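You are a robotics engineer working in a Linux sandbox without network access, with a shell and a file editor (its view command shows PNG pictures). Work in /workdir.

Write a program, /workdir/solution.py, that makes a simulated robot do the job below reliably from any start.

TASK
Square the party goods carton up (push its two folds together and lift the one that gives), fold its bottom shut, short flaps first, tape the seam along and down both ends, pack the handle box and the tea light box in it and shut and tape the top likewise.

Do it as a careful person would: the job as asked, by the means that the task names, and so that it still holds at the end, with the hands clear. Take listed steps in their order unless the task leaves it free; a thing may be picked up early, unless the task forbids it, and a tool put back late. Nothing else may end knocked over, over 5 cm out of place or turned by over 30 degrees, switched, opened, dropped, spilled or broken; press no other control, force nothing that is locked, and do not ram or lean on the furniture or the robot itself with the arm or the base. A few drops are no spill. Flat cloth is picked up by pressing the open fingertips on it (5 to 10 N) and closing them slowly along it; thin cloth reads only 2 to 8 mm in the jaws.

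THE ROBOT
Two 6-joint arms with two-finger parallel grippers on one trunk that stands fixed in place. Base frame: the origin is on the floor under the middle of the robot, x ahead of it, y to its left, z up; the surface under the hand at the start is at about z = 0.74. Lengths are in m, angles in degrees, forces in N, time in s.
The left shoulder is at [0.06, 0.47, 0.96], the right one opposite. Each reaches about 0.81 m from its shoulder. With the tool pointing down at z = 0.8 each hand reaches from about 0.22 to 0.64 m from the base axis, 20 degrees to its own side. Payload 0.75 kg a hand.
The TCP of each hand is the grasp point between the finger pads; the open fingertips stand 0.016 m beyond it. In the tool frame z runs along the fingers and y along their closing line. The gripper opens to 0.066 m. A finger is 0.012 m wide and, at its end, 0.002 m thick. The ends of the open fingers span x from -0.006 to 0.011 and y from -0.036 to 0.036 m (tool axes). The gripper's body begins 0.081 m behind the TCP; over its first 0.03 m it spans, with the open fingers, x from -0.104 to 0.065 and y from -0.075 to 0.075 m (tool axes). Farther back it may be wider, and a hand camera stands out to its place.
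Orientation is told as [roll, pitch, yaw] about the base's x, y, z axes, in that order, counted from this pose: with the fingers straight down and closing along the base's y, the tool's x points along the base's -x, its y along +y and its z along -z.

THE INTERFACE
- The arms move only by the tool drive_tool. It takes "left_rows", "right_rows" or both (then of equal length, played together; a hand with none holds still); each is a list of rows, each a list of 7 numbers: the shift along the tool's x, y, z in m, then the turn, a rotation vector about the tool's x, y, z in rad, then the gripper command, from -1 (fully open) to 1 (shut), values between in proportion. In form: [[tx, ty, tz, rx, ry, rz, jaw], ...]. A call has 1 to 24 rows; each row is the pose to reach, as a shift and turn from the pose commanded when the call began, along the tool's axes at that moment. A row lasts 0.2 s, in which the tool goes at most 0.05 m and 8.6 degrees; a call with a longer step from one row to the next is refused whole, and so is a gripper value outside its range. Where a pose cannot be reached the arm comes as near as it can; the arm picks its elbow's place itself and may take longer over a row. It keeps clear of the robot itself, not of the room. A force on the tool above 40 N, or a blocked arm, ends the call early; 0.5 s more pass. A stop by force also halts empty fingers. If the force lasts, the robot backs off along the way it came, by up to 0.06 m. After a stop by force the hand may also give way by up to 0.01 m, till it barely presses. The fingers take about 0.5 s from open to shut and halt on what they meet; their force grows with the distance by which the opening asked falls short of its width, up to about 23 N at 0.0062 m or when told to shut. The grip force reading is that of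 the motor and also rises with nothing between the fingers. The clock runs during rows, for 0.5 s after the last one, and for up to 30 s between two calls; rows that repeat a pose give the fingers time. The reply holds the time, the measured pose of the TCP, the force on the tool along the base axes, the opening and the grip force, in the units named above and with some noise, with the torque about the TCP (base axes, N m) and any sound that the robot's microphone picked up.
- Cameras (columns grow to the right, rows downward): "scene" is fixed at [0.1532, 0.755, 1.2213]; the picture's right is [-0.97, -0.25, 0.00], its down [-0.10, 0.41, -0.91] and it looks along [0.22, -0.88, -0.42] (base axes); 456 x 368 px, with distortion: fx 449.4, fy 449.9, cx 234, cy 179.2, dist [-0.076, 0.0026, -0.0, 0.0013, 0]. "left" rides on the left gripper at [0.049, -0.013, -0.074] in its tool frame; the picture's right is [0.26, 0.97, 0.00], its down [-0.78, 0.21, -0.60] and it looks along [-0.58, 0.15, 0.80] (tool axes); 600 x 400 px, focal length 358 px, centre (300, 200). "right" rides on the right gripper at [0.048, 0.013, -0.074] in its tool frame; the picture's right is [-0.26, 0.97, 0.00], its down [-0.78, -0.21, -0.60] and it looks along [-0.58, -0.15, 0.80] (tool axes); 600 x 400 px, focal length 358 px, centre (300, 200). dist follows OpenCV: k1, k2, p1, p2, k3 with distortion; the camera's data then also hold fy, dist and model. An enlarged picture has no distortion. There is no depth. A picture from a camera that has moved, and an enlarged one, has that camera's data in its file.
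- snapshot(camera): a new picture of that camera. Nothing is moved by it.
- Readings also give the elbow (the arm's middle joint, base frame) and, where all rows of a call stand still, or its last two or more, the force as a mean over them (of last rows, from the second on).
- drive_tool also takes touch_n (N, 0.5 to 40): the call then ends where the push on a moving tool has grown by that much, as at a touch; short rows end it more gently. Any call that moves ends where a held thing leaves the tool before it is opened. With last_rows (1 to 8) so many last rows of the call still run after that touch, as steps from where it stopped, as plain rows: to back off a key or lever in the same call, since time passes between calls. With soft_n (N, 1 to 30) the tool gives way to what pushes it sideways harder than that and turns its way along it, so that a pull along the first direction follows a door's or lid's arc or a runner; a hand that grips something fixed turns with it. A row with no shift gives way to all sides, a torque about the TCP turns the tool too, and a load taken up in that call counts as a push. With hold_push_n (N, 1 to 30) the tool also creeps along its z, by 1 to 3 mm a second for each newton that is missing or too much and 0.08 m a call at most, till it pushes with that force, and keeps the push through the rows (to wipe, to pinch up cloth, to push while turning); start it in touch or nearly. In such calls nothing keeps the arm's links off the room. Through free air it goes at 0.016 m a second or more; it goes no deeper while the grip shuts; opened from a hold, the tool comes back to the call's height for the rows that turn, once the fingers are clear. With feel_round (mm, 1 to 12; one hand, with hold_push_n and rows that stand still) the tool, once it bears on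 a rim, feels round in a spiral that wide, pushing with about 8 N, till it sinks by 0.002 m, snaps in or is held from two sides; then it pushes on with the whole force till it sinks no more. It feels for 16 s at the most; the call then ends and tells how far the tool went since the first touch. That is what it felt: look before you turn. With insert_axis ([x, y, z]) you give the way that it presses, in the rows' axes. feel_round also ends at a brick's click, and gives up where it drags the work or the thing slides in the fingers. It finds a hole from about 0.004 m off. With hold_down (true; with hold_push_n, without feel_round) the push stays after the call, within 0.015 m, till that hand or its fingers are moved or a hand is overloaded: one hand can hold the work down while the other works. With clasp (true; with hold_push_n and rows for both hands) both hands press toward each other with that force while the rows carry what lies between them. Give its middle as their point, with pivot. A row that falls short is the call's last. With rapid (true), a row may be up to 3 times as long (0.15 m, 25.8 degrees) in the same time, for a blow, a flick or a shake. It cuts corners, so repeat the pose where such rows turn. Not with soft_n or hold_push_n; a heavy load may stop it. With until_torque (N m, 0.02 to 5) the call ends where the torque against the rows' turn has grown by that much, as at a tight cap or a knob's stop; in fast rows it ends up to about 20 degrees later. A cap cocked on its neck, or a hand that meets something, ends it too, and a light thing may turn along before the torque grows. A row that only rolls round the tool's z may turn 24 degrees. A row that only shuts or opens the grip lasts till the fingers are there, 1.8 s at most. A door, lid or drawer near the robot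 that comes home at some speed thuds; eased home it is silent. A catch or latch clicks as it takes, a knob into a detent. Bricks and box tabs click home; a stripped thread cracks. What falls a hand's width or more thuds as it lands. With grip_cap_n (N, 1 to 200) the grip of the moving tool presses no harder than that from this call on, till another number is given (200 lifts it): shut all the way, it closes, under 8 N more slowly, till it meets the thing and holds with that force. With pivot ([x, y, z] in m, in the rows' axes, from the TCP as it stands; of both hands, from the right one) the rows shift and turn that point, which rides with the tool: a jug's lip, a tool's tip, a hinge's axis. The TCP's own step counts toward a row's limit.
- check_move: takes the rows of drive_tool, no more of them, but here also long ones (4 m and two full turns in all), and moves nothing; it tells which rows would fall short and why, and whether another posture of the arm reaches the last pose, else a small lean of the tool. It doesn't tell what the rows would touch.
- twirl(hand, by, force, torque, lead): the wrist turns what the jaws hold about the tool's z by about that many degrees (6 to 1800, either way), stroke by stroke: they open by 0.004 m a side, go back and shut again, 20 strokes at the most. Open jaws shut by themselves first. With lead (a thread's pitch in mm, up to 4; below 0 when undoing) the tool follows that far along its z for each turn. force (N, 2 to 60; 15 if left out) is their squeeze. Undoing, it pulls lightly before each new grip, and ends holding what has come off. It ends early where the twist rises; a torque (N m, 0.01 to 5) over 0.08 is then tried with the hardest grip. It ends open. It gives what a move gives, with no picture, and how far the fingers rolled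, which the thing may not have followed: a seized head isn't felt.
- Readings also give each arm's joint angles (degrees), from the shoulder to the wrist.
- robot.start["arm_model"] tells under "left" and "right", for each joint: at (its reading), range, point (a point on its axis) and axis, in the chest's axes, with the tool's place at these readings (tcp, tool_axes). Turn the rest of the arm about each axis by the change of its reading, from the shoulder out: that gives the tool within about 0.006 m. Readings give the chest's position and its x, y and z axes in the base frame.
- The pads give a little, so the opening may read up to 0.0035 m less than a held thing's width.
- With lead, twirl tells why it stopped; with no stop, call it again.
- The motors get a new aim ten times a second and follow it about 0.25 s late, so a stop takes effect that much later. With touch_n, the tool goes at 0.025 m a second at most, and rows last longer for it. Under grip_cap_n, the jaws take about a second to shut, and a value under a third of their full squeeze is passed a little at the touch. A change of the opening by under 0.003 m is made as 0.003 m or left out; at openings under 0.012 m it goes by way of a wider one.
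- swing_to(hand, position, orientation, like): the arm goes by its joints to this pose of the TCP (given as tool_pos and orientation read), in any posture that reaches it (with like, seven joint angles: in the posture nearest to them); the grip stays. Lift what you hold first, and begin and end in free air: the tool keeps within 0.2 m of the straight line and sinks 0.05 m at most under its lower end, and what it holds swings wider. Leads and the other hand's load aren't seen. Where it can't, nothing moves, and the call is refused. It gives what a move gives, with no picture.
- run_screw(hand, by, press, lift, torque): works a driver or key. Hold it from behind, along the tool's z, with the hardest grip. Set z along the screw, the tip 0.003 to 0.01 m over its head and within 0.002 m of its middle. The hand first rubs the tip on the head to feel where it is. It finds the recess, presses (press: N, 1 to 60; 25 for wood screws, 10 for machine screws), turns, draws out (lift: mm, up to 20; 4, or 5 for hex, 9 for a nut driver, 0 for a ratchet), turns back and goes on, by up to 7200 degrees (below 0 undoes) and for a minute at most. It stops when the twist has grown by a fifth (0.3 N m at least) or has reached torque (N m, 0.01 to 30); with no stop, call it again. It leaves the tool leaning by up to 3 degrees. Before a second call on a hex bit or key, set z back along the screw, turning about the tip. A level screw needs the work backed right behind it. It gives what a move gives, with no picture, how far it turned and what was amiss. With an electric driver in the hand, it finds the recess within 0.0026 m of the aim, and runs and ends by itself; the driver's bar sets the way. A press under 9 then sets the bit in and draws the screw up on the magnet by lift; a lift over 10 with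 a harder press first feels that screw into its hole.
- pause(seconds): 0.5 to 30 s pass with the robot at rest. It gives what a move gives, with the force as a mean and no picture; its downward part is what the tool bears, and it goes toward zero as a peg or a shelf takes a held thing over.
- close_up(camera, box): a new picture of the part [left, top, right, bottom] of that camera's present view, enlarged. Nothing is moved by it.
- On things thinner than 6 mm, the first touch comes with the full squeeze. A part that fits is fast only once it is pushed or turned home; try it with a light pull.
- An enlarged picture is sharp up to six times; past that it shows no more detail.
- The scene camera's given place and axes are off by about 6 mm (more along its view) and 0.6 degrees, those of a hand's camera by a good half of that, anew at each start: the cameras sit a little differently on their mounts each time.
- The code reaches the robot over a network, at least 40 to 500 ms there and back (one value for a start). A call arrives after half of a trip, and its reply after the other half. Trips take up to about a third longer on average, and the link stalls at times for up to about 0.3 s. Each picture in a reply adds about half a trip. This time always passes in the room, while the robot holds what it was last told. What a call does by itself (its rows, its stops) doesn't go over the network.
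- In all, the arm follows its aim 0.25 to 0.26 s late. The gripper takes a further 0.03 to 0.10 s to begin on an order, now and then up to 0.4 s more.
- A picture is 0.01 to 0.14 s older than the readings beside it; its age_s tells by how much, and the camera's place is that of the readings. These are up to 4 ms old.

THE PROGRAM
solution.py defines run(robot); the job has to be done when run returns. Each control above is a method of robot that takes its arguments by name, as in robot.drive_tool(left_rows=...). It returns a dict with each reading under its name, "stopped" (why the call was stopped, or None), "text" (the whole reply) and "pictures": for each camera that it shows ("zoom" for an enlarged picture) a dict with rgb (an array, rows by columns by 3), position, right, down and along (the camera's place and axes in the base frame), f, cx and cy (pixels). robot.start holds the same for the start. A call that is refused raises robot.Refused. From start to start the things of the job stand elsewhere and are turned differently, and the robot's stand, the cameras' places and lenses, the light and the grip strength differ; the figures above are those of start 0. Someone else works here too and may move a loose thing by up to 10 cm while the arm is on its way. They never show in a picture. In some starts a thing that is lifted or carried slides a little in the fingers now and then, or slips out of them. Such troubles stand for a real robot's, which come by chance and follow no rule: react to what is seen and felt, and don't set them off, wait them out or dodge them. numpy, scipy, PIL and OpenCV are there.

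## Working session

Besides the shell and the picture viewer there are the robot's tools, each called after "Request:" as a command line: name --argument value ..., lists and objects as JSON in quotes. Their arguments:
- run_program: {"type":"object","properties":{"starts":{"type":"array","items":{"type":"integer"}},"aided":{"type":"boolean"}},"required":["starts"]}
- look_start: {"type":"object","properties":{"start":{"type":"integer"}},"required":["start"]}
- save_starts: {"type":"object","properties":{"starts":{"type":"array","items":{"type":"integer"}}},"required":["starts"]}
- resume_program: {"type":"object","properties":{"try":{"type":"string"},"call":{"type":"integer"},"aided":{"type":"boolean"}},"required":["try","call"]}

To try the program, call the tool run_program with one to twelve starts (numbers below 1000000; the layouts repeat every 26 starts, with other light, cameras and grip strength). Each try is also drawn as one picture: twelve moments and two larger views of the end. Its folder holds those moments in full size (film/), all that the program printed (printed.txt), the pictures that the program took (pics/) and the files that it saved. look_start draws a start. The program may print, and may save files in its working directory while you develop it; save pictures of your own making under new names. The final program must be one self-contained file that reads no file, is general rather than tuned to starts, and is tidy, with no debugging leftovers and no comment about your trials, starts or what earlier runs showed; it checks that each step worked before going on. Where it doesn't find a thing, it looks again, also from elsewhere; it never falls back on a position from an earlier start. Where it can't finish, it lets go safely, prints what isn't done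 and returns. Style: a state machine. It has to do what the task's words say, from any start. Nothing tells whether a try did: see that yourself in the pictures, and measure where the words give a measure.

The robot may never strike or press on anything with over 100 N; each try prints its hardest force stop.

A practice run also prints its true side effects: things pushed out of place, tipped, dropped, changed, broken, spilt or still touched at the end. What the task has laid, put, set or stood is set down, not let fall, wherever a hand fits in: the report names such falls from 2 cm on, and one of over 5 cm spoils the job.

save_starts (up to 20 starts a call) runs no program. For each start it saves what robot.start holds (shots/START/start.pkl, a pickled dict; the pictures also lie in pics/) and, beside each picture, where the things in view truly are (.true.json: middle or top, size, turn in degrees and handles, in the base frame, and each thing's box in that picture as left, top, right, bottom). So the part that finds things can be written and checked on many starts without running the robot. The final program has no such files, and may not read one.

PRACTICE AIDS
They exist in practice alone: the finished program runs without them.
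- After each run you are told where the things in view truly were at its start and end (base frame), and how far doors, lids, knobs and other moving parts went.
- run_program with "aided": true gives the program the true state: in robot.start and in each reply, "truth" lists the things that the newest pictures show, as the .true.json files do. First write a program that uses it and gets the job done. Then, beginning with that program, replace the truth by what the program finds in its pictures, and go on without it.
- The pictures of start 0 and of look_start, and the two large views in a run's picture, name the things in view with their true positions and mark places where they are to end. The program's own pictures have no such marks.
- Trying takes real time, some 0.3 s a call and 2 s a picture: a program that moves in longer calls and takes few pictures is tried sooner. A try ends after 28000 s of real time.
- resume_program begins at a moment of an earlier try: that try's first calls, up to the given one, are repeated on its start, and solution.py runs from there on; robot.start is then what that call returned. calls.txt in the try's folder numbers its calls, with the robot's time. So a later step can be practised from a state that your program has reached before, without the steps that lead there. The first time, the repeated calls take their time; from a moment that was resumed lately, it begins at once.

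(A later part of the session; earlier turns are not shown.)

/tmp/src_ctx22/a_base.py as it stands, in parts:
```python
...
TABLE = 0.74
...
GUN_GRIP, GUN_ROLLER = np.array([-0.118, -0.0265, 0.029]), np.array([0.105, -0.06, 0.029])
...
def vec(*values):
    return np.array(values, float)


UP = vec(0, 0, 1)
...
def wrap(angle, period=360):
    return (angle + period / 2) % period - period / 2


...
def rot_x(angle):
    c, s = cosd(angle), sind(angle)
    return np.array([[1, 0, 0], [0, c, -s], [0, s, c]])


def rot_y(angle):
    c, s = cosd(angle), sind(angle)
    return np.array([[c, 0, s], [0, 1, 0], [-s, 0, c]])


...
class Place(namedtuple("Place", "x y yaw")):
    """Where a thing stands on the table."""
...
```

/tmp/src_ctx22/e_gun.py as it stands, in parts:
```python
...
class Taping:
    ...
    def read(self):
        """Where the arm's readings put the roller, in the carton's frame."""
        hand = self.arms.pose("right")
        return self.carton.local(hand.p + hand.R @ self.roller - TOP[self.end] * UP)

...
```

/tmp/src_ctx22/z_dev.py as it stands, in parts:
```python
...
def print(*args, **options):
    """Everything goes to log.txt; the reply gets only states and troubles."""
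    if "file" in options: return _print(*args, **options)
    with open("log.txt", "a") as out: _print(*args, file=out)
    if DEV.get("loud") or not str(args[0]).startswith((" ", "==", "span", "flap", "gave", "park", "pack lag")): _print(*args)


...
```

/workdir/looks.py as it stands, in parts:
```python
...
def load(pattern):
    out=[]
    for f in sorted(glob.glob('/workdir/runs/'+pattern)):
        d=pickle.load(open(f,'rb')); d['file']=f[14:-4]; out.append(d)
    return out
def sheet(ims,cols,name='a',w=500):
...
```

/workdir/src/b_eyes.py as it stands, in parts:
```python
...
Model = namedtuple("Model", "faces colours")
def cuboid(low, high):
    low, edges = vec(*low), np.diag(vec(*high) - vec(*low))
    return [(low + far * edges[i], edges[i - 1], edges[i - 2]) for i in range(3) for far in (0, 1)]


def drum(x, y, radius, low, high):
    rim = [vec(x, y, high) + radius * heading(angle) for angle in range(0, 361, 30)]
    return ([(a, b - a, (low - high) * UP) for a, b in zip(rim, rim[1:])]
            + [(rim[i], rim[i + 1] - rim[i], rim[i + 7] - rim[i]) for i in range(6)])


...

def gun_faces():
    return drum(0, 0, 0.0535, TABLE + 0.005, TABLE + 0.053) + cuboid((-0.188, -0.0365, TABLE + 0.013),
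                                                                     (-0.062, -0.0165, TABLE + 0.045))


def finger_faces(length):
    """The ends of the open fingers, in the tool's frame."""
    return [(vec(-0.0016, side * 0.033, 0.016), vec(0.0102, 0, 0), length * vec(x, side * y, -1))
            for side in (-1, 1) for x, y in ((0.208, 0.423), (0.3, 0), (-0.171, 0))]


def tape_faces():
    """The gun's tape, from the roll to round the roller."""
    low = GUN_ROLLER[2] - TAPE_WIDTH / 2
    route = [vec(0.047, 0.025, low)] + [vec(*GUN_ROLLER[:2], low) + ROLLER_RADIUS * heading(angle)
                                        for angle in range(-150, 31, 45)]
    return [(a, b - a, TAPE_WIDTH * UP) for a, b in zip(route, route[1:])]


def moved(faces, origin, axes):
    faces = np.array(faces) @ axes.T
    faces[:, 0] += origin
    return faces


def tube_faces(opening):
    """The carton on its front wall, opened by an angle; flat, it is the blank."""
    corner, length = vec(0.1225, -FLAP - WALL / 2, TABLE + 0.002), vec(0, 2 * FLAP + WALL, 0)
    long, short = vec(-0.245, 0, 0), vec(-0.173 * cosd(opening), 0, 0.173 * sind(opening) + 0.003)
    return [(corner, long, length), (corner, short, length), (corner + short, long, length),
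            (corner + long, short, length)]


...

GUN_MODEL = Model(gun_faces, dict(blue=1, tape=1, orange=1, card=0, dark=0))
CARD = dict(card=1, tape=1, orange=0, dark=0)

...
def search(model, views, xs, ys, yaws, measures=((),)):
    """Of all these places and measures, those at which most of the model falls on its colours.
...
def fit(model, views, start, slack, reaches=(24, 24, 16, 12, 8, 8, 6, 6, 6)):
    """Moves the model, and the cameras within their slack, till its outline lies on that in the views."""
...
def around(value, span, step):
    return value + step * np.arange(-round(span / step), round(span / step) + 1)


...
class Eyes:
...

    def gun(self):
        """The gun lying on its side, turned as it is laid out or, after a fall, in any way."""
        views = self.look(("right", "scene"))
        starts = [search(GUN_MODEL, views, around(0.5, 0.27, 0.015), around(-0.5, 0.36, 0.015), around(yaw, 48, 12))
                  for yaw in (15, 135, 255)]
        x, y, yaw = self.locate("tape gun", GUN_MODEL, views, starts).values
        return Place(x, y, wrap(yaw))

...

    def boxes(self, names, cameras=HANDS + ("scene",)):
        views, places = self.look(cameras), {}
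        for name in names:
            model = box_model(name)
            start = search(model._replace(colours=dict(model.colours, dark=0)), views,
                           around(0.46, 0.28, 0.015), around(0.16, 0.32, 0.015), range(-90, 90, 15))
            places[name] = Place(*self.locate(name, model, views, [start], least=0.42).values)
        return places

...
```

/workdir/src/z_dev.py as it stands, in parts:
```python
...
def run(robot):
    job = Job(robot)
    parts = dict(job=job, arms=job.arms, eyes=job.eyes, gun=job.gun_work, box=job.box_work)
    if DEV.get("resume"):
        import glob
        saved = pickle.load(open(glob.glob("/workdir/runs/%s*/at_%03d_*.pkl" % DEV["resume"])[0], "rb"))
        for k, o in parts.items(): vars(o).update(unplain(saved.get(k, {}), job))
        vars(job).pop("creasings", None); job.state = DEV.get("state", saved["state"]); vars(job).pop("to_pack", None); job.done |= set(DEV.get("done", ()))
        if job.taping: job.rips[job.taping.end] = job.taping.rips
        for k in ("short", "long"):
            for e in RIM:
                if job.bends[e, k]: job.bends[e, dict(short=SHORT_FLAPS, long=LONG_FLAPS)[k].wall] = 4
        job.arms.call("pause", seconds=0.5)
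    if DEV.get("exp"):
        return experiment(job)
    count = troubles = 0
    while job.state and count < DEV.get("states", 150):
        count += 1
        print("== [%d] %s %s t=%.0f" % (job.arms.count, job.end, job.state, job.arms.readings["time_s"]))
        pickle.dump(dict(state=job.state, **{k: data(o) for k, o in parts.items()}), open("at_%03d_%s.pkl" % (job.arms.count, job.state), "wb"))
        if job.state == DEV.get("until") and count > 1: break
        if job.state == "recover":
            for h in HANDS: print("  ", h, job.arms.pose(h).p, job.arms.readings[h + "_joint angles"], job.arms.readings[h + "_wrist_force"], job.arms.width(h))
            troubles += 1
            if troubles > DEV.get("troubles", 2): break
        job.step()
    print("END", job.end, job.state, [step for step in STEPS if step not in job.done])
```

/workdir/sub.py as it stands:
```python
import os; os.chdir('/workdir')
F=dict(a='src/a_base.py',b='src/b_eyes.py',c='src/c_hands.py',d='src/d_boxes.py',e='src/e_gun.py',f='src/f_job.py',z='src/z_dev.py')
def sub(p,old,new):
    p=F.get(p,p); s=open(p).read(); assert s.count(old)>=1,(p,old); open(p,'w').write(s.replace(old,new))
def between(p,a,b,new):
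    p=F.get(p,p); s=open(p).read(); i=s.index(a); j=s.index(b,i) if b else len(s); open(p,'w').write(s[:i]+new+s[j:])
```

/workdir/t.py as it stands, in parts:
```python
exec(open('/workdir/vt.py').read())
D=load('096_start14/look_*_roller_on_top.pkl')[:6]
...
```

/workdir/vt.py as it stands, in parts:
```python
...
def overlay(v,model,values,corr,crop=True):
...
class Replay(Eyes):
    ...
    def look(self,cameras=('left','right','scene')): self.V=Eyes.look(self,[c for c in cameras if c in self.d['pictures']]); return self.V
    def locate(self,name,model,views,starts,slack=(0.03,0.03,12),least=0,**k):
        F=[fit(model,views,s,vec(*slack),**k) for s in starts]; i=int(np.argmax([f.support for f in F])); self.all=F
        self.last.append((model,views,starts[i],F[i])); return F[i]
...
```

View /workdir/view/a.png

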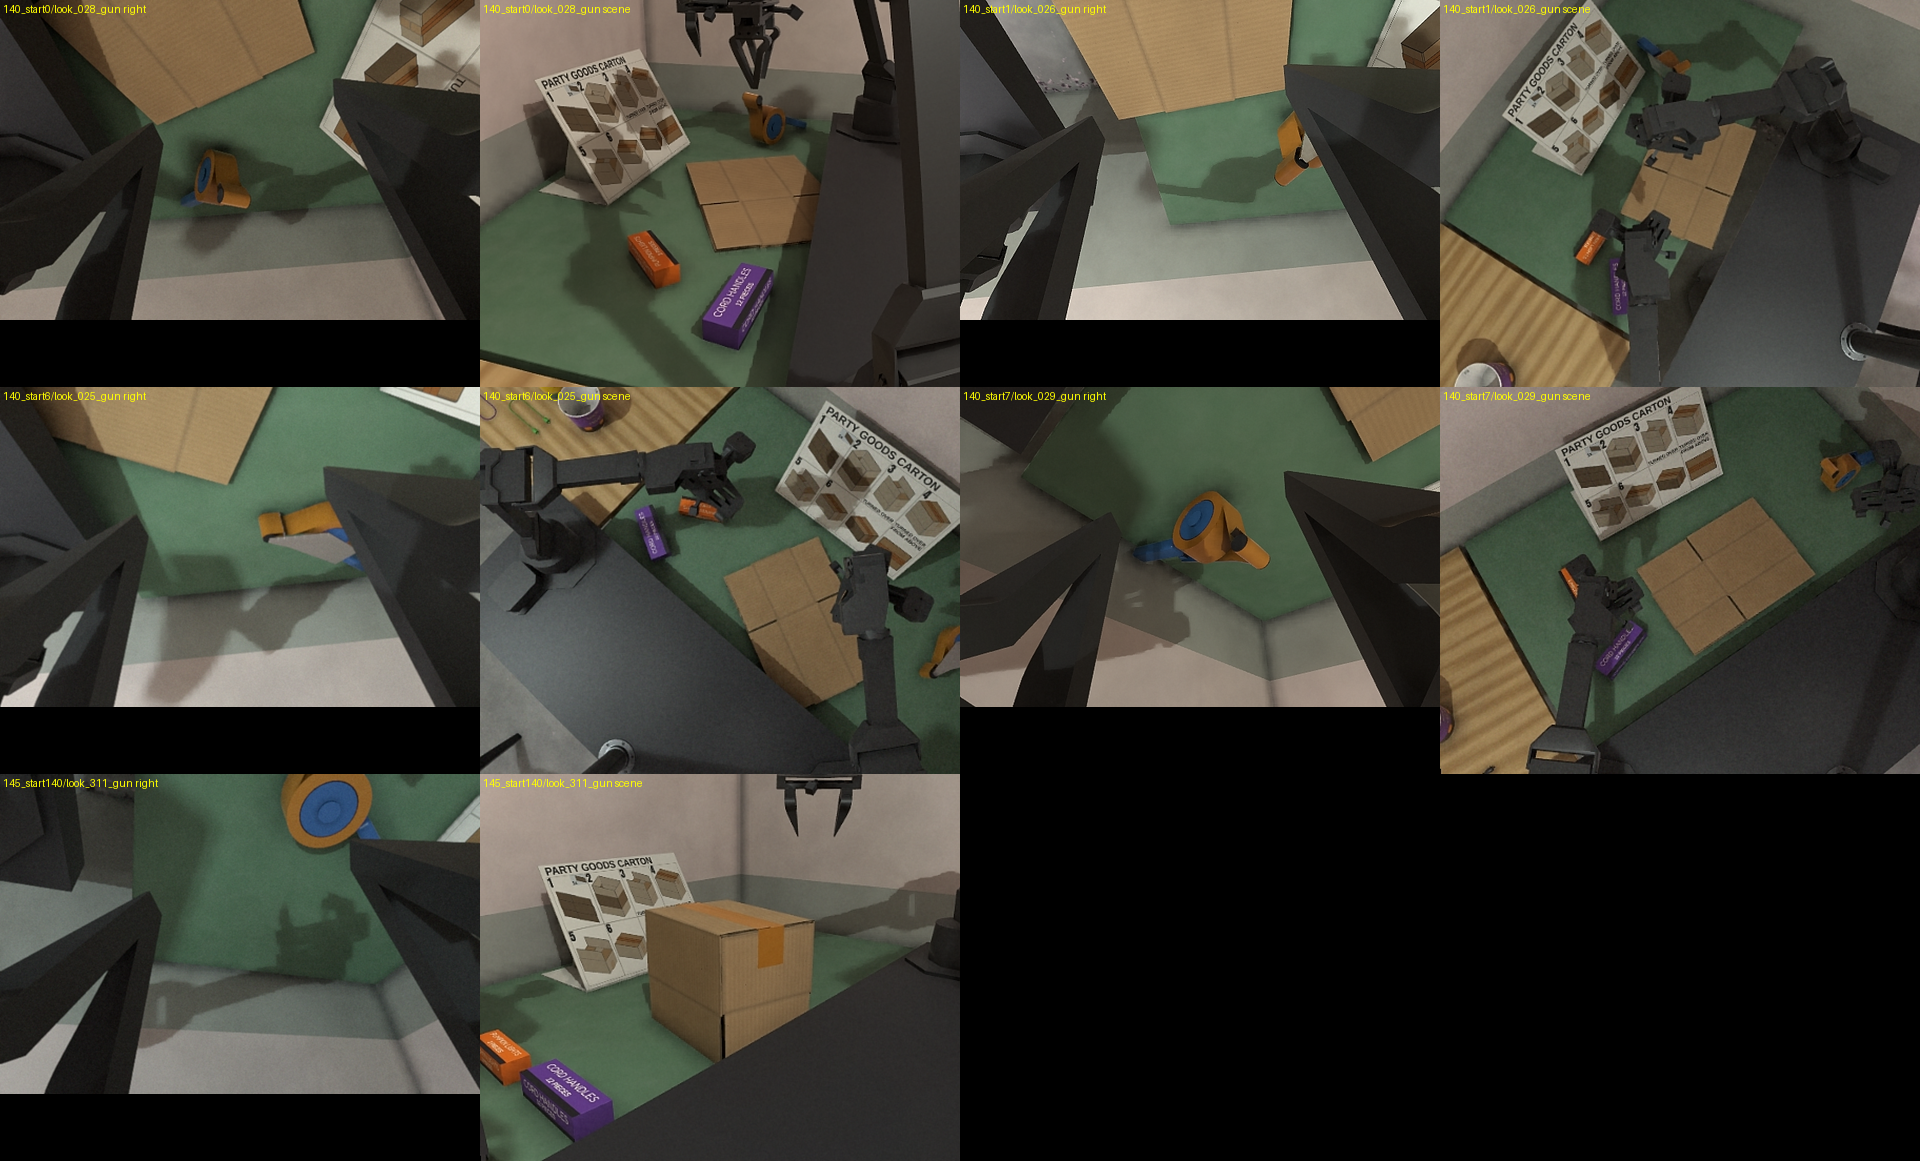

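```bash
cd /workdir && cat > /tmp/g3.py <<'E'
import sys; sys.path.insert(0,'/workdir')
exec(open('/workdir/vt.py').read())
def parts(nose):
    f = drum(0, 0, 0.0535, 0.005, 0.053) + cuboid((-0.188, -0.0365, 0.013), (-0.062, -0.0165, 0.045))
    return f + (tape_faces() if nose else [])
def flat(nose): 
    F=moved(parts(nose), TABLE*UP, np.eye(3)); return Model(lambda: F, GUN_MODEL.colours)
def edge(nose):
    axes=rot_y(-21)@rot_x(-90); F=moved(parts(nose), (TABLE+0.0535)*UP-axes@(0.029*UP), axes); return Model(lambda: F, GUN_MODEL.colours)
ims=[]
for d in [d for a in sys.argv[2:] for d in load(a)]:
    r=Replay(d); V=r.look(('right','scene')); text=d['file'][:24]
    for nose in (1,):
        res=[]
        for name,M in (('flat',flat(nose)),('edge',edge(nose))):
            S=[search(M,V,around(0.5,0.27,0.015),ys,around(yaw,48,12)) for yaw in (15,135,255) for ys in (around(-0.62,0.24,0.015),)]
            F=[fit(M,V,s,vec(0.03,0.03,12)) for s in S]
            text+=' %s '%name+' '.join('%.2f/%d/%.0f'%(f.support,sum(f.edges),f.values[2]) for f in F)
            res+=[(f.support*sum(f.edges)**0.5,name,M,f) for f in F]
        _,name,M,f=max(res,key=lambda x:x[0]); text+=' -> %s (%.0f %.0f %.0f)'%(name,f.values[0]*1e3,f.values[1]*1e3,f.values[2])
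        ims+=[(overlay(v,M,f.values,c),d['file']) for v,c in zip(V,f.corrections)]
    print(text,flush=True)
sheet(ims[:24],6,name=sys.argv[1],w=300)
E
(python3 /tmp/g3.py a '140_start[0167]/look_02[2-9]_gun.pkl' > /tmp/g1.txt &  python3 /tmp/g3.py b '140_start[467]/look_003_gun.pkl' '140_start[45]/look_0[23]?_gun.pkl' '145_start133/look_4[12]?_gun.pkl' '145_start140/look_311*' '145_start147/look_34[2]*' '145_start134/look_[3-5]*_gun.pkl'> /tmp/g2.txt; wait); cat /tmp/g1.txt /tmp/g2.txt
```

```text
140_start0/look_025_gun flat 0.23/67/36 0.33/118/110 0.38/111/263 edge 0.89/283/62 0.84/226/64 0.33/99/301 -> edge (357 -565 62)
140_start0/look_028_gun flat 0.14/46/71 0.50/129/111 0.33/105/255 edge 0.94/309/62 0.42/109/114 0.35/108/284 -> edge (360 -569 62)
140_start1/look_023_gun flat 0.25/84/-2 0.25/110/156 0.24/83/292 edge 0.28/89/-11 0.86/306/152 0.22/82/309 -> edge (601 -497 152)
140_start1/look_026_gun flat 0.09/23/-18 0.33/86/144 0.06/4/262 edge 0.08/12/40 0.92/224/153 0.17/50/206 -> edge (602 -499 153)
140_start1/look_029_gun flat 0.19/82/-43 0.22/110/129 0.21/74/296 edge 0.24/120/-15 0.89/374/152 0.29/104/200 -> edge (603 -498 152)
140_start6/look_022_gun flat 0.13/14/-8 0.40/89/187 0.46/92/198 edge 0.25/81/-5 0.18/41/195 0.19/40/197 -> flat (574 -516 198)
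140_start6/look_025_gun flat 0.40/83/-18 0.33/58/193 0.28/36/310 edge 0.25/82/-5 0.39/86/110 0.28/32/306 -> edge (551 -489 110)
140_start6/look_028_gun flat 0.13/26/-4 0.00/0/109 0.00/0/220 edge 0.27/103/-3 0.28/41/179 0.38/63/198 -> edge (560 -492 198)
140_start7/look_023_gun flat 0.29/76/66 0.24/60/70 0.35/78/282 edge 0.88/191/87 0.88/171/87 0.23/42/274 -> edge (427 -560 87)
140_start7/look_026_gun flat 0.25/88/57 0.37/94/76 0.29/58/255 edge 0.84/280/88 0.79/257/88 0.35/101/261 -> edge (433 -549 88)
140_start7/look_029_gun flat 0.41/154/57 0.43/153/65 0.28/60/239 edge 0.85/377/90 0.84/331/90 0.30/130/250 -> edge (428 -551 90)
140_start4/look_003_gun flat 0.79/260/20 0.41/112/198 0.15/49/206 edge 0.58/266/34 0.43/109/166 0.23/68/196 -> flat (594 -564 20)
140_start6/look_003_gun flat 0.90/211/-1 0.53/126/160 0.39/104/301 edge 0.62/121/21 0.31/35/161 0.23/110/326 -> flat (523 -475 -1)
140_start7/look_003_gun flat 0.83/265/-2 0.31/81/95 0.23/92/217 edge 0.52/186/13 0.26/57/142 0.09/41/314 -> flat (479 -528 -2)
140_start4/look_026_gun flat 0.82/199/-30 0.37/96/146 0.31/84/331 edge 0.56/151/-7 0.21/60/137 0.34/52/311 -> flat (320 -580 -30)
140_start4/look_029_gun flat 0.70/187/-31 0.43/106/144 0.32/86/331 edge 0.61/143/-6 0.30/103/82 0.23/70/271 -> flat (316 -578 -31)
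140_start4/look_032_gun flat 0.79/209/-29 0.42/123/108 0.50/133/310 edge 0.28/77/-14 0.20/81/150 0.10/42/305 -> flat (337 -585 -29)
140_start5/look_022_gun flat 0.91/230/63 0.90/194/64 0.48/103/273 edge 0.05/6/-22 0.47/174/87 0.25/25/273 -> flat (523 -516 63)
140_start5/look_025_gun flat 0.92/238/63 0.23/42/94 0.51/109/277 edge 0.16/17/-24 0.23/39/118 0.06/9/274 -> flat (523 -507 63)
140_start5/look_028_gun flat 0.77/240/64 0.69/176/65 0.50/104/278 edge 0.18/21/-25 0.48/189/86 0.13/28/291 -> flat (519 -513 64)
145_start133/look_411_gu flat 0.77/205/49 0.29/75/122 0.15/37/217 edge 0.44/117/62 0.46/109/68 0.45/110/203 -> flat (561 -696 49)
145_start133/look_417_gu flat 0.73/180/46 0.53/123/66 0.30/70/224 edge 0.40/108/64 0.38/87/69 0.25/64/214 -> flat (556 -703 46)
145_start133/look_423_gu flat 0.69/186/44 0.51/116/67 0.30/67/224 edge 0.40/110/63 0.38/84/69 0.21/59/215 -> flat (551 -698 44)
145_start133/look_429_gu flat 0.74/183/45 0.45/111/70 0.27/61/223 edge 0.39/106/63 0.39/84/70 0.25/64/216 -> flat (553 -702 45)
145_start140/look_311_gu flat 0.44/68/-45 0.73/114/150 0.44/71/293 edge 0.13/35/-25 0.30/41/159 0.13/22/310 -> flat (484 -416 150)
145_start147/look_342_gu flat 0.36/96/48 0.92/318/122 0.43/128/262 edge 0.23/80/60 0.52/167/119 0.12/52/289 -> flat (640 -510 122)
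145_start134/look_368_gu flat 0.55/109/13 0.27/62/160 0.23/61/219 edge 0.46/123/32 0.24/58/166 0.25/48/222 -> flat (553 -548 13)
145_start134/look_419_gu flat 0.66/146/14 0.28/69/158 0.27/76/220 edge 0.52/160/35 0.30/73/166 0.20/54/225 -> flat (560 -577 14)
145_start134/look_460_gu flat 0.52/113/16 0.19/49/162 0.29/79/217 edge 0.49/139/38 0.31/69/164 0.25/52/225 -> edge (526 -511 38)
145_start134/look_578_gu flat 0.67/150/22 0.22/62/158 0.25/62/219 edge 0.50/156/37 0.07/18/128 0.25/55/219 -> flat (589 -564 22)
```

View /workdir/view/a.png

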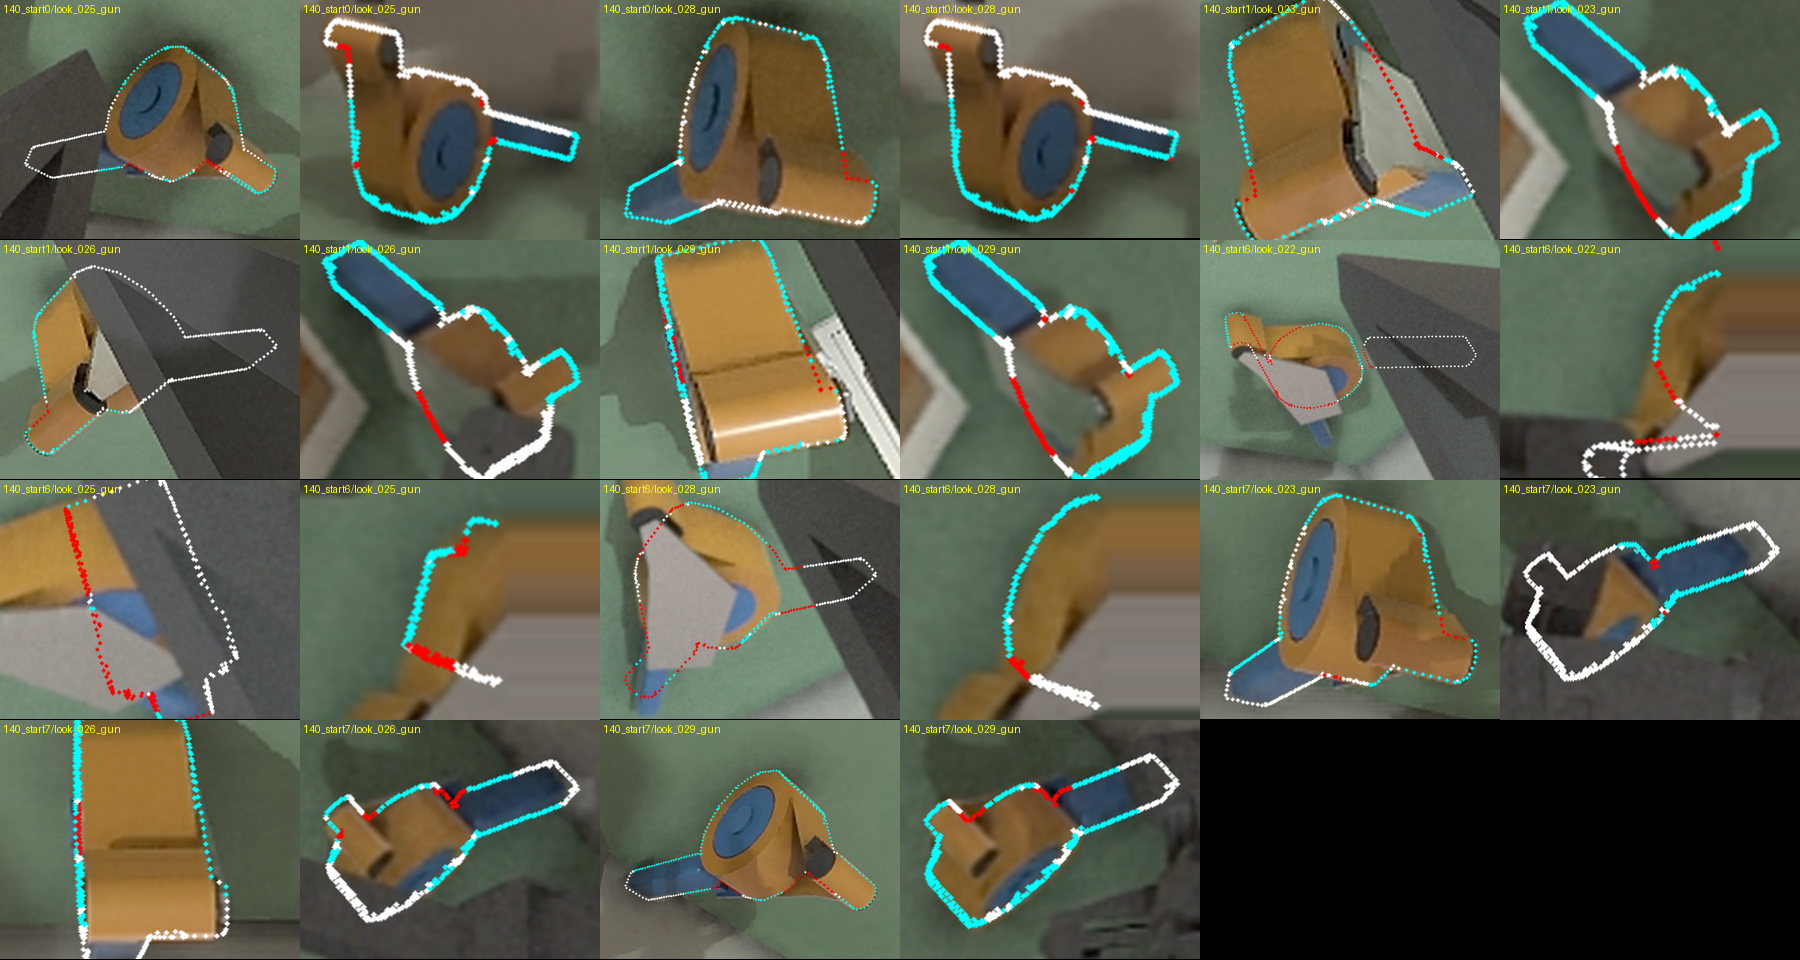

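```bash
cd /workdir && python3 - <<'E'
from sub import *
between('b','def gun_faces():','def finger_faces','')
sub('b','''def tube_faces(opening):''','''HUB_UP, ON_EDGE, HUB_DOWN = range(3)


def gun_faces(side):
    """The gun as it is laid out, standing on its roll and the end of its handle, or turned over about its handle."""
    faces = drum(0, 0, 0.0535, 0.005, 0.053) + cuboid((-0.188, -0.0365, 0.013), (-0.062, -0.0165, 0.045)) + tape_faces()
    if round(side) == ON_EDGE:
        axes = rot_y(-21) @ rot_x(-90)
        return moved(faces, (TABLE + 0.0535) * UP - axes @ (GUN_GRIP[2] * UP), axes)
    axes = rot_x(90 * round(side))
    return moved(faces, TABLE * UP + GUN_GRIP - axes @ GUN_GRIP, axes)


def tube_faces(opening):''')
sub('b','GUN_MODEL = Model(gun_faces, dict(blue=1, tape=1, orange=1, card=0, dark=0))','GUN_MODEL = Model(gun_faces, dict(blue=1, tape=1, orange=1, card=0, dark=0, light=0))')
between('b','    def gun(self):','    def boxes(self','''    def gun(self, fallen):
        """Where the gun lies and on which side: as it is laid out or, after a fall, in any way."""
        views = self.look(("right", "scene"))
        ranges = [(around(-0.6, 0.26, 0.015), around(12, 60, 10), [(HUB_UP,)])]
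        if fallen:
            ranges = itertools.product((around(-0.62, 0.21, 0.015), around(-0.28, 0.12, 0.015)),
                                       (around(yaw, 48, 12) for yaw in (15, 135, 255)),
                                       ([(side,)] for side in (HUB_UP, ON_EDGE, HUB_DOWN)))
        starts = [search(GUN_MODEL, views, around(0.5, 0.26, 0.015), *one) for one in ranges]
        x, y, yaw, side = self.locate("tape gun", GUN_MODEL, views, starts, GUN_SLACK, 0.6 if fallen else 0.45).values
        return Place(x, y, wrap(yaw)), round(side)

    def gun_below(self, prior, side):
        views = self.look(("right",))
        start = search(GUN_MODEL, views, around(prior.x, 0.09, 0.006), around(prior.y, 0.06, 0.006), [prior.yaw],
                       [(side,)])
        return Place(*self.locate("tape gun", GUN_MODEL, views, [start, vec(*prior, side)], GUN_SLACK).values[:3])

''')
sub('b','CARD = dict(card=1','GUN_SLACK = (0.03, 0.03, 12, 1e-6)\nCARD = dict(card=1')
E
cat > /tmp/g.py <<'E'
import sys; sys.path.insert(0,'/workdir')
exec(open('/workdir/vt.py').read())
import io,contextlib,re,os
fallen=int(sys.argv[1]); ims=[]
for d in [d for a in sys.argv[2:] for d in load(a)]:
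    r=Replay(d); t=time.time()
    try:
        out,side=r.gun(fallen) if d['kind']=='gun' else (r.gun_below(Place(*d['args'][0][2]),d['args'][1] if len(d['args'])>1 else 0),0)
        out='(%.0f %.0f %.0f) %d'%(out[0]*1e3,out[1]*1e3,out[2],side)
    except Exception as e: out=repr(e)
    log=[l.strip() for l in open('/workdir/runs/'+d['file'].split('/')[0]+'/log.txt') if l.strip().startswith('[%d] gun'%d['call'])]
    print(d['file'][:21],out,' '.join('%.2f/%d/%.0f/%d'%(f.support,sum(f.edges),f.values[2],round(f.values[3])) for f in sorted(r.all,key=lambda f:-f.support)[:3]),'%.0fs'%(time.time()-t),'|',log[0].split(' ',2)[2][:50] if log else '',flush=True)
E
(python3 /tmp/g.py 1 '140_start[0167]/look_02[2-9]_gun.pkl' '145_start130/look_514*' '145_start140/look_311*' '145_start147/look_3[3-5]*gun.pkl' '145_start133/look_[24][147]*gun.pkl' '145_start134/look_[34]*gun.pkl' > /tmp/g1.txt &  python3 /tmp/g.py 0 '145_start1[34][2456921]/look_*_gun*.pkl' > /tmp/g2.txt; wait); cat /tmp/g1.txt; cut -c5- /tmp/g2.txt | sed 's/start//; s/look_//' | cut -c1-100
```

```text
140_start0/look_025_g (357 -565 62) 1 0.89/283/62/1 0.84/226/64/1 0.45/147/68/2 9s | (360 -580 34.5) sup 0.52
140_start0/look_028_g (360 -569 62) 1 0.94/309/62/1 0.50/129/111/0 0.43/112/114/1 9s | UNSEEN sup 0.36
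140_start1/look_023_g (601 -497 152) 1 0.91/300/152/1 0.44/38/92/2 0.35/72/42/0 11s | UNSEEN sup 0.17
140_start1/look_026_g (602 -499 153) 1 0.92/226/153/1 0.48/97/305/2 0.35/90/143/0 9s | UNSEEN sup 0.20
140_start1/look_029_g (603 -499 152) 1 0.89/371/152/1 0.39/42/93/2 0.29/90/205/1 10s | UNSEEN sup 0.24
140_start6/look_022_g (542 -560 137) 2 0.90/190/137/2 0.61/90/196/0 0.56/102/-2/2 9s | UNSEEN sup 0.25
140_start6/look_025_g (534 -544 137) 2 0.83/150/137/2 0.54/76/-4/2 0.43/88/109/1 7s | UNSEEN sup 0.48
140_start6/look_028_g (542 -558 137) 2 0.91/227/137/2 0.58/105/194/0 0.51/97/-5/2 9s | UNSEEN sup 0.37
140_start7/look_023_g (426 -556 87) 1 0.88/171/87/1 0.88/190/87/1 0.41/84/87/2 13s | (450 -558 67.0) sup 0.57
140_start7/look_026_g (433 -549 88) 1 0.84/280/88/1 0.79/257/88/1 0.45/122/84/2 9s | UNSEEN sup 0.46
140_start7/look_029_g (428 -551 90) 1 0.85/377/90/1 0.84/331/90/1 0.43/153/65/0 8s | (443 -548 67.4)err(33 10 -22.6) sup 0.56
145_start130/look_514 (438 -207 35) 2 0.56/50/35/2 0.54/64/16/0 0.51/69/169/0 8s | (470 -253 225.4) sup 0.00 0.84
145_start140/look_311 (485 -412 151) 0 0.69/114/151/0 0.64/56/-45/2 0.63/70/302/2 9s | (461 -422 140.8) sup 0.50 0.53
145_start147/look_336 (636 -506 122) 0 0.93/326/122/0 0.67/229/286/2 0.46/205/138/2 8s | (637 -504 78.8) sup 0.58
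145_start147/look_342 (640 -510 122) 0 0.92/318/122/0 0.56/180/63/2 0.52/167/119/1 8s | (639 -494 65.8) sup 0.55
145_start147/look_358 (643 -508 123) 0 0.94/310/123/0 0.54/166/63/2 0.52/133/256/0 8s | (644 -488 66.9) sup 0.53
145_start133/look_249 (553 -708 47) 0 0.86/178/47/0 0.46/83/47/0 0.41/85/68/1 9s | (539 -705 44.9) sup 0.72
145_start133/look_271 (554 -708 46) 0 0.81/186/46/0 0.43/102/68/1 0.34/78/64/2 8s | (554 -703 48.2) sup 0.72
145_start133/look_411 (562 -695 50) 0 0.76/183/50/0 0.51/112/204/1 0.46/107/67/1 8s | (605 -673 56.3) sup 0.72
145_start133/look_417 (557 -702 47) 0 0.70/179/47/0 0.46/113/62/1 0.45/105/66/0 7s | (609 -673 57.6) sup 0.64
145_start133/look_474 (560 -697 48) 0 0.81/219/48/0 0.74/149/50/0 0.42/93/67/1 8s | (563 -693 49.0) sup 0.65
145_start134/look_368 (553 -548 12) 0 0.55/109/12/0 0.48/127/31/1 0.35/102/33/2 8s | (556 -576 15.7) sup 0.68
145_start134/look_419 (561 -577 15) 0 0.65/148/15/0 0.50/162/35/1 0.33/74/200/2 9s | (562 -576 12.1) sup 0.67
145_start134/look_460 (559 -554 16) 0 0.55/117/16/0 0.49/140/38/1 0.36/65/181/2 8s | (561 -570 18.9) sup 0.72
132/003 (605 -579 27) 0 0.76/305/27/0 1s | (609 -579 26.8) sup 0.79
132/232 (606 -582 27) 0 0.72/306/27/0 1s | (606 -580 27.2) sup 0.74
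132/237 (609 -583 29) 0 0.95/86/29/0 0.92/58/29/0 0s | (608 -583 28.9) sup 0.94 0.96
132/279 (604 -576 28) 0 0.71/291/28/0 1s | (603 -574 27.8) sup 0.75
134/003 (599 -559 21) 0 0.77/282/21/0 1s | (605 -557 17.7) sup 0.69
134/368 (560 -581 14) 0 0.68/136/14/0 1s | (556 -576 15.7) sup 0.68
134/371 (603 -595 15) 0 0.88/38/15/0 0.43/36/17/0 0s | (603 -594 15.0) sup 0.91 0.43
134/377 (606 -585 16) 0 0.92/58/16/0 0.92/58/16/0 0s | (606 -585 15.8) sup 0.94 0.94
134/419 (559 -580 15) 0 0.67/143/15/0 1s | (562 -576 12.1) sup 0.67
134/425 (597 -590 16) 0 0.89/42/16/0 0.51/42/17/0 0s | (597 -591 15.5) sup 0.91 0.53
134/428 (598 -580 17) 0 0.92/60/17/0 0.92/60/17/0 0s | (596 -580 17.1) sup 0.94 0.94
134/460 (563 -573 18) 0 0.71/146/18/0 1s | (561 -570 18.9) sup 0.72
134/465 (597 -583 17) 0 0.92/60/17/0 0.53/46/17/0 0s | (597 -583 16.8) sup 0.94 0.94
134/468 (598 -578 17) 0 0.93/64/17/0 0.93/64/17/0 0s | (598 -578 17.1) sup 0.94 0.94
134/578 (583 -567 20) 0 0.65/143/20/0 1s | (573 -563 18.0) sup 0.64
134/583 (600 -579 17) 0 0.93/66/17/0 0.93/66/17/0 0s | (600 -579 16.9) sup 0.95 0.95
134/586 (602 -579 17) 0 0.94/82/17/0 0.94/82/17/0 0s | (603 -579 16.8) sup 0.94 0.96
134/815 (588 -557 23) 0 0.63/149/23/0 1s | (598 -556 21.9) sup 0.65
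134/821 (604 -575 17) 0 0.92/60/17/0 0.92/58/17/0 0s | (602 -576 17.2) sup 0.94 0.94
134/826 (603 -578 17) 0 0.94/82/17/0 0.94/82/17/0 0s | (602 -578 16.8) sup 0.96 0.96
134/935 (585 -566 24) 0 0.78/213/24/0 1s | (582 -562 22.6) sup 0.72
134/941 (590 -581 17) 0 0.92/60/17/0 0.92/60/17/0 0s | (588 -583 17.3) sup 0.94 0.94
134/945 (590 -584 17) 0 0.94/82/17/0 0.94/82/17/0 0s | (590 -584 17.0) sup 0.96 0.96
135/003 (433 -679 7) 0 0.69/242/7/0 1s | (434 -670 9.1) sup 0.63
135/235 (441 -674 10) 0 0.86/195/10/0 1s | (440 -677 7.1) sup 0.86
135/240 (432 -672 10) 0 0.93/68/10/0 0.93/68/10/0 0s | (431 -672 9.6) sup 0.95 0.95
135/344 (431 -676 8) 0 0.82/193/8/0 1s | (436 -670 6.3) sup 0.82
135/543 (422 -685 6) 0 0.88/257/6/0 1s | (422 -682 13.2) sup 0.84
135/549 (421 -674 9) 0 0.93/66/9/0 0.93/66/9/0 0s | (419 -674 9.0) sup 0.95 0.95
135/614 (427 -681 5) 0 0.77/307/5/0 1s | (434 -677 5.6) sup 0.72
135/641 (431 -682 6) 0 0.84/260/6/0 1s | (434 -675 7.6) sup 0.78
135/646 (429 -674 8) 0 0.93/68/8/0 0.93/68/8/0 1s | (428 -674 8.3) sup 0.95 0.95
135/751 (431 -679 5) 0 0.78/309/5/0 2s | (438 -673 5.7) sup 0.71
136/003 (530 -462 1) 0 0.85/279/1/0 2s | (529 -462 0.1) sup 0.87
136/206 (534 -466 1) 0 0.87/249/1/0 2s | (536 -468 -0.1) sup 0.91
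136/209 (529 -465 -0) 0 0.95/90/-0/0 0.93/70/0/0 0s | (529 -465 -0.3) sup 0.95 0.96
136/317 (525 -458 6) 0 0.87/227/6/0 1s | (528 -459 4.8) sup 0.89
136/517 (523 -456 6) 0 0.87/234/6/0 1s | (528 -457 4.6) sup 0.91
136/522 (520 -449 5) 0 0.93/66/5/0 0.93/66/5/0 0s | (518 -448 5.1) sup 0.94 0.94
136/625 (526 -457 5) 0 0.85/234/5/0 1s | (530 -458 4.0) sup 0.90
139/003 (440 -622 4) 0 0.82/206/4/0 1s | (438 -620 5.0) sup 0.91
139/276 (442 -614 4) 0 0.87/249/4/0 1s | (441 -613 4.4) sup 0.97
139/279 (445 -630 7) 0 0.94/84/7/0 0.94/84/8/0 1s | (445 -630 7.2) sup 0.95 0.95
139/282 (441 -625 7) 0 0.93/66/7/0 0.93/66/7/0 1s | (440 -625 7.5) sup 0.94 0.94
139/386 (428 -613 4) 0 0.85/246/4/0 1s | (428 -613 4.8) sup 0.96
139/595 (428 -613 4) 0 0.87/254/4/0 1s | (428 -613 5.2) sup 0.93
139/602 (433 -631 7) 0 0.94/82/7/0 0.94/82/8/0 0s | (432 -631 7.5) sup 0.95 0.95
139/605 (428 -626 8) 0 0.93/66/8/0 0.93/66/8/0 1s | (427 -626 7.7) sup 0.94 0.94
139/702 (429 -614 4) 0 0.86/260/4/0 2s | (429 -614 3.6) sup 0.95
141/003 (435 -535 9) 0 0.72/254/9/0 1s | (433 -536 8.5) sup 0.75
141/210 (434 -533 10) 0 0.78/328/10/0 2s | (437 -534 8.8) sup 0.77
141/217 (448 -540 6) 0 0.94/80/6/0 0.94/80/6/0 1s | (448 -540 6.4) sup 0.66 0.95
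141/349 (428 -527 9) 0 0.75/317/9/0 2s | (428 -528 8.5) sup 0.78
141/556 (427 -527 10) 0 0.79/333/10/0 2s | (428 -527 8.9) sup 0.78
141/560 (441 -533 6) 0 0.94/80/6/0 0.94/80/6/0 1s | (442 -533 6.1) sup 0.95 0.95
141/662 (430 -526 9) 0 0.79/331/9/0 1s | (432 -528 8.8) sup 0.79
142/003 (434 -591 10) 0 0.69/204/10/0 1s | (432 -592 7.9) sup 0.76
142/209 (437 -590 10) 0 0.78/306/10/0 1s | (436 -592 8.3) sup 0.82
142/216 (432 -575 13) 0 0.93/62/13/0 0.93/62/13/0 1s | (431 -575 13.2) sup 0.94 0.94
142/220 (432 -571 14) 0 0.92/60/14/0 0.92/60/14/0 0s | (432 -571 14.0) sup 0.94 0.94
142/347 (429 -589 9) 0 0.80/309/9/0 1s | (430 -591 7.4) sup 0.85
142/543 (428 -590 9) 0 0.80/312/9/0 2s | (428 -590 7.2) sup 0.82
142/547 (426 -572 12) 0 0.93/62/12/0 0.93/62/12/0 1s | (426 -572 12.3) sup 0.94 0.94
142/553 (426 -570 13) 0 0.93/62/13/0 0.93/62/13/0 1s | (426 -570 13.1) sup 0.94 0.94
142/616 (433 -587 9) 0 0.79/319/9/0 1s | (435 -588 8.1) sup 0.82
142/643 (434 -589 9) 0 0.79/306/9/0 1s | (435 -588 7.7) sup 0.81
142/647 (432 -572 13) 0 0.93/62/13/0 0.93/62/13/0 0s | (431 -572 12.8) sup 0.94 0.94
142/652 (431 -569 13) 0 0.93/62/13/0 0.93/62/13/0 0s | (432 -569 13.5) sup 0.94 0.94
142/718 (432 -586 9) 0 0.79/326/9/0 1s | (432 -589 8.0) sup 0.83
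142/745 (432 -588 10) 0 0.80/307/10/0 2s | (431 -589 7.9) sup 0.83
142/750 (428 -572 13) 0 0.93/62/13/0 0.93/62/13/0 1s | (428 -572 12.7) sup 0.94 0.94
142/756 (428 -569 13) 0 0.93/62/13/0 0.93/62/13/0 0s | (428 -569 13.4) sup 0.94 0.94
142/817 (432 -587 9) 0 0.78/320/9/0 1s | (433 -589 7.6) sup 0.81
142/842 (432 -589 9) 0 0.79/310/9/0 2s | (432 -589 7.7) sup 0.82
142/847 (429 -572 12) 0 0.93/62/12/0 0.93/62/12/0 1s | (428 -572 12.4) sup 0.94 0.94
142/853 (429 -569 13) 0 0.93/62/13/0 0.93/62/13/0 1s | (429 -568 13.2) sup 0.94 0.94
142/953 (425 -588 9) 0 0.81/321/9/0 1s | (424 -590 7.2) sup 0.84
145/003 (388 -533 5) 0 0.83/171/5/0 1s | (384 -531 4.8) sup 0.89
145/243 (391 -531 4) 0 0.87/215/4/0 1s | (391 -531 4.1) sup 0.93
145/248 (395 -531 4) 0 0.93/64/4/0 0.93/64/4/0 0s | (394 -531 3.8) sup 0.94 0.94
145/352 (384 -526 4) 0 0.84/247/4/0 1s | (385 -527 2.5) sup 0.87
145/563 (382 -527 4) 0 0.88/211/4/0 1s | (383 -526 4.2) sup 0.93
145/566 (390 -528 4) 0 0.94/84/4/0 0.94/84/4/0 0s | (390 -528 3.8) sup 0.95 0.95
145/665 (387 -524 4) 0 0.85/267/4/0 1s | (391 -525 2.1) sup 0.89
```

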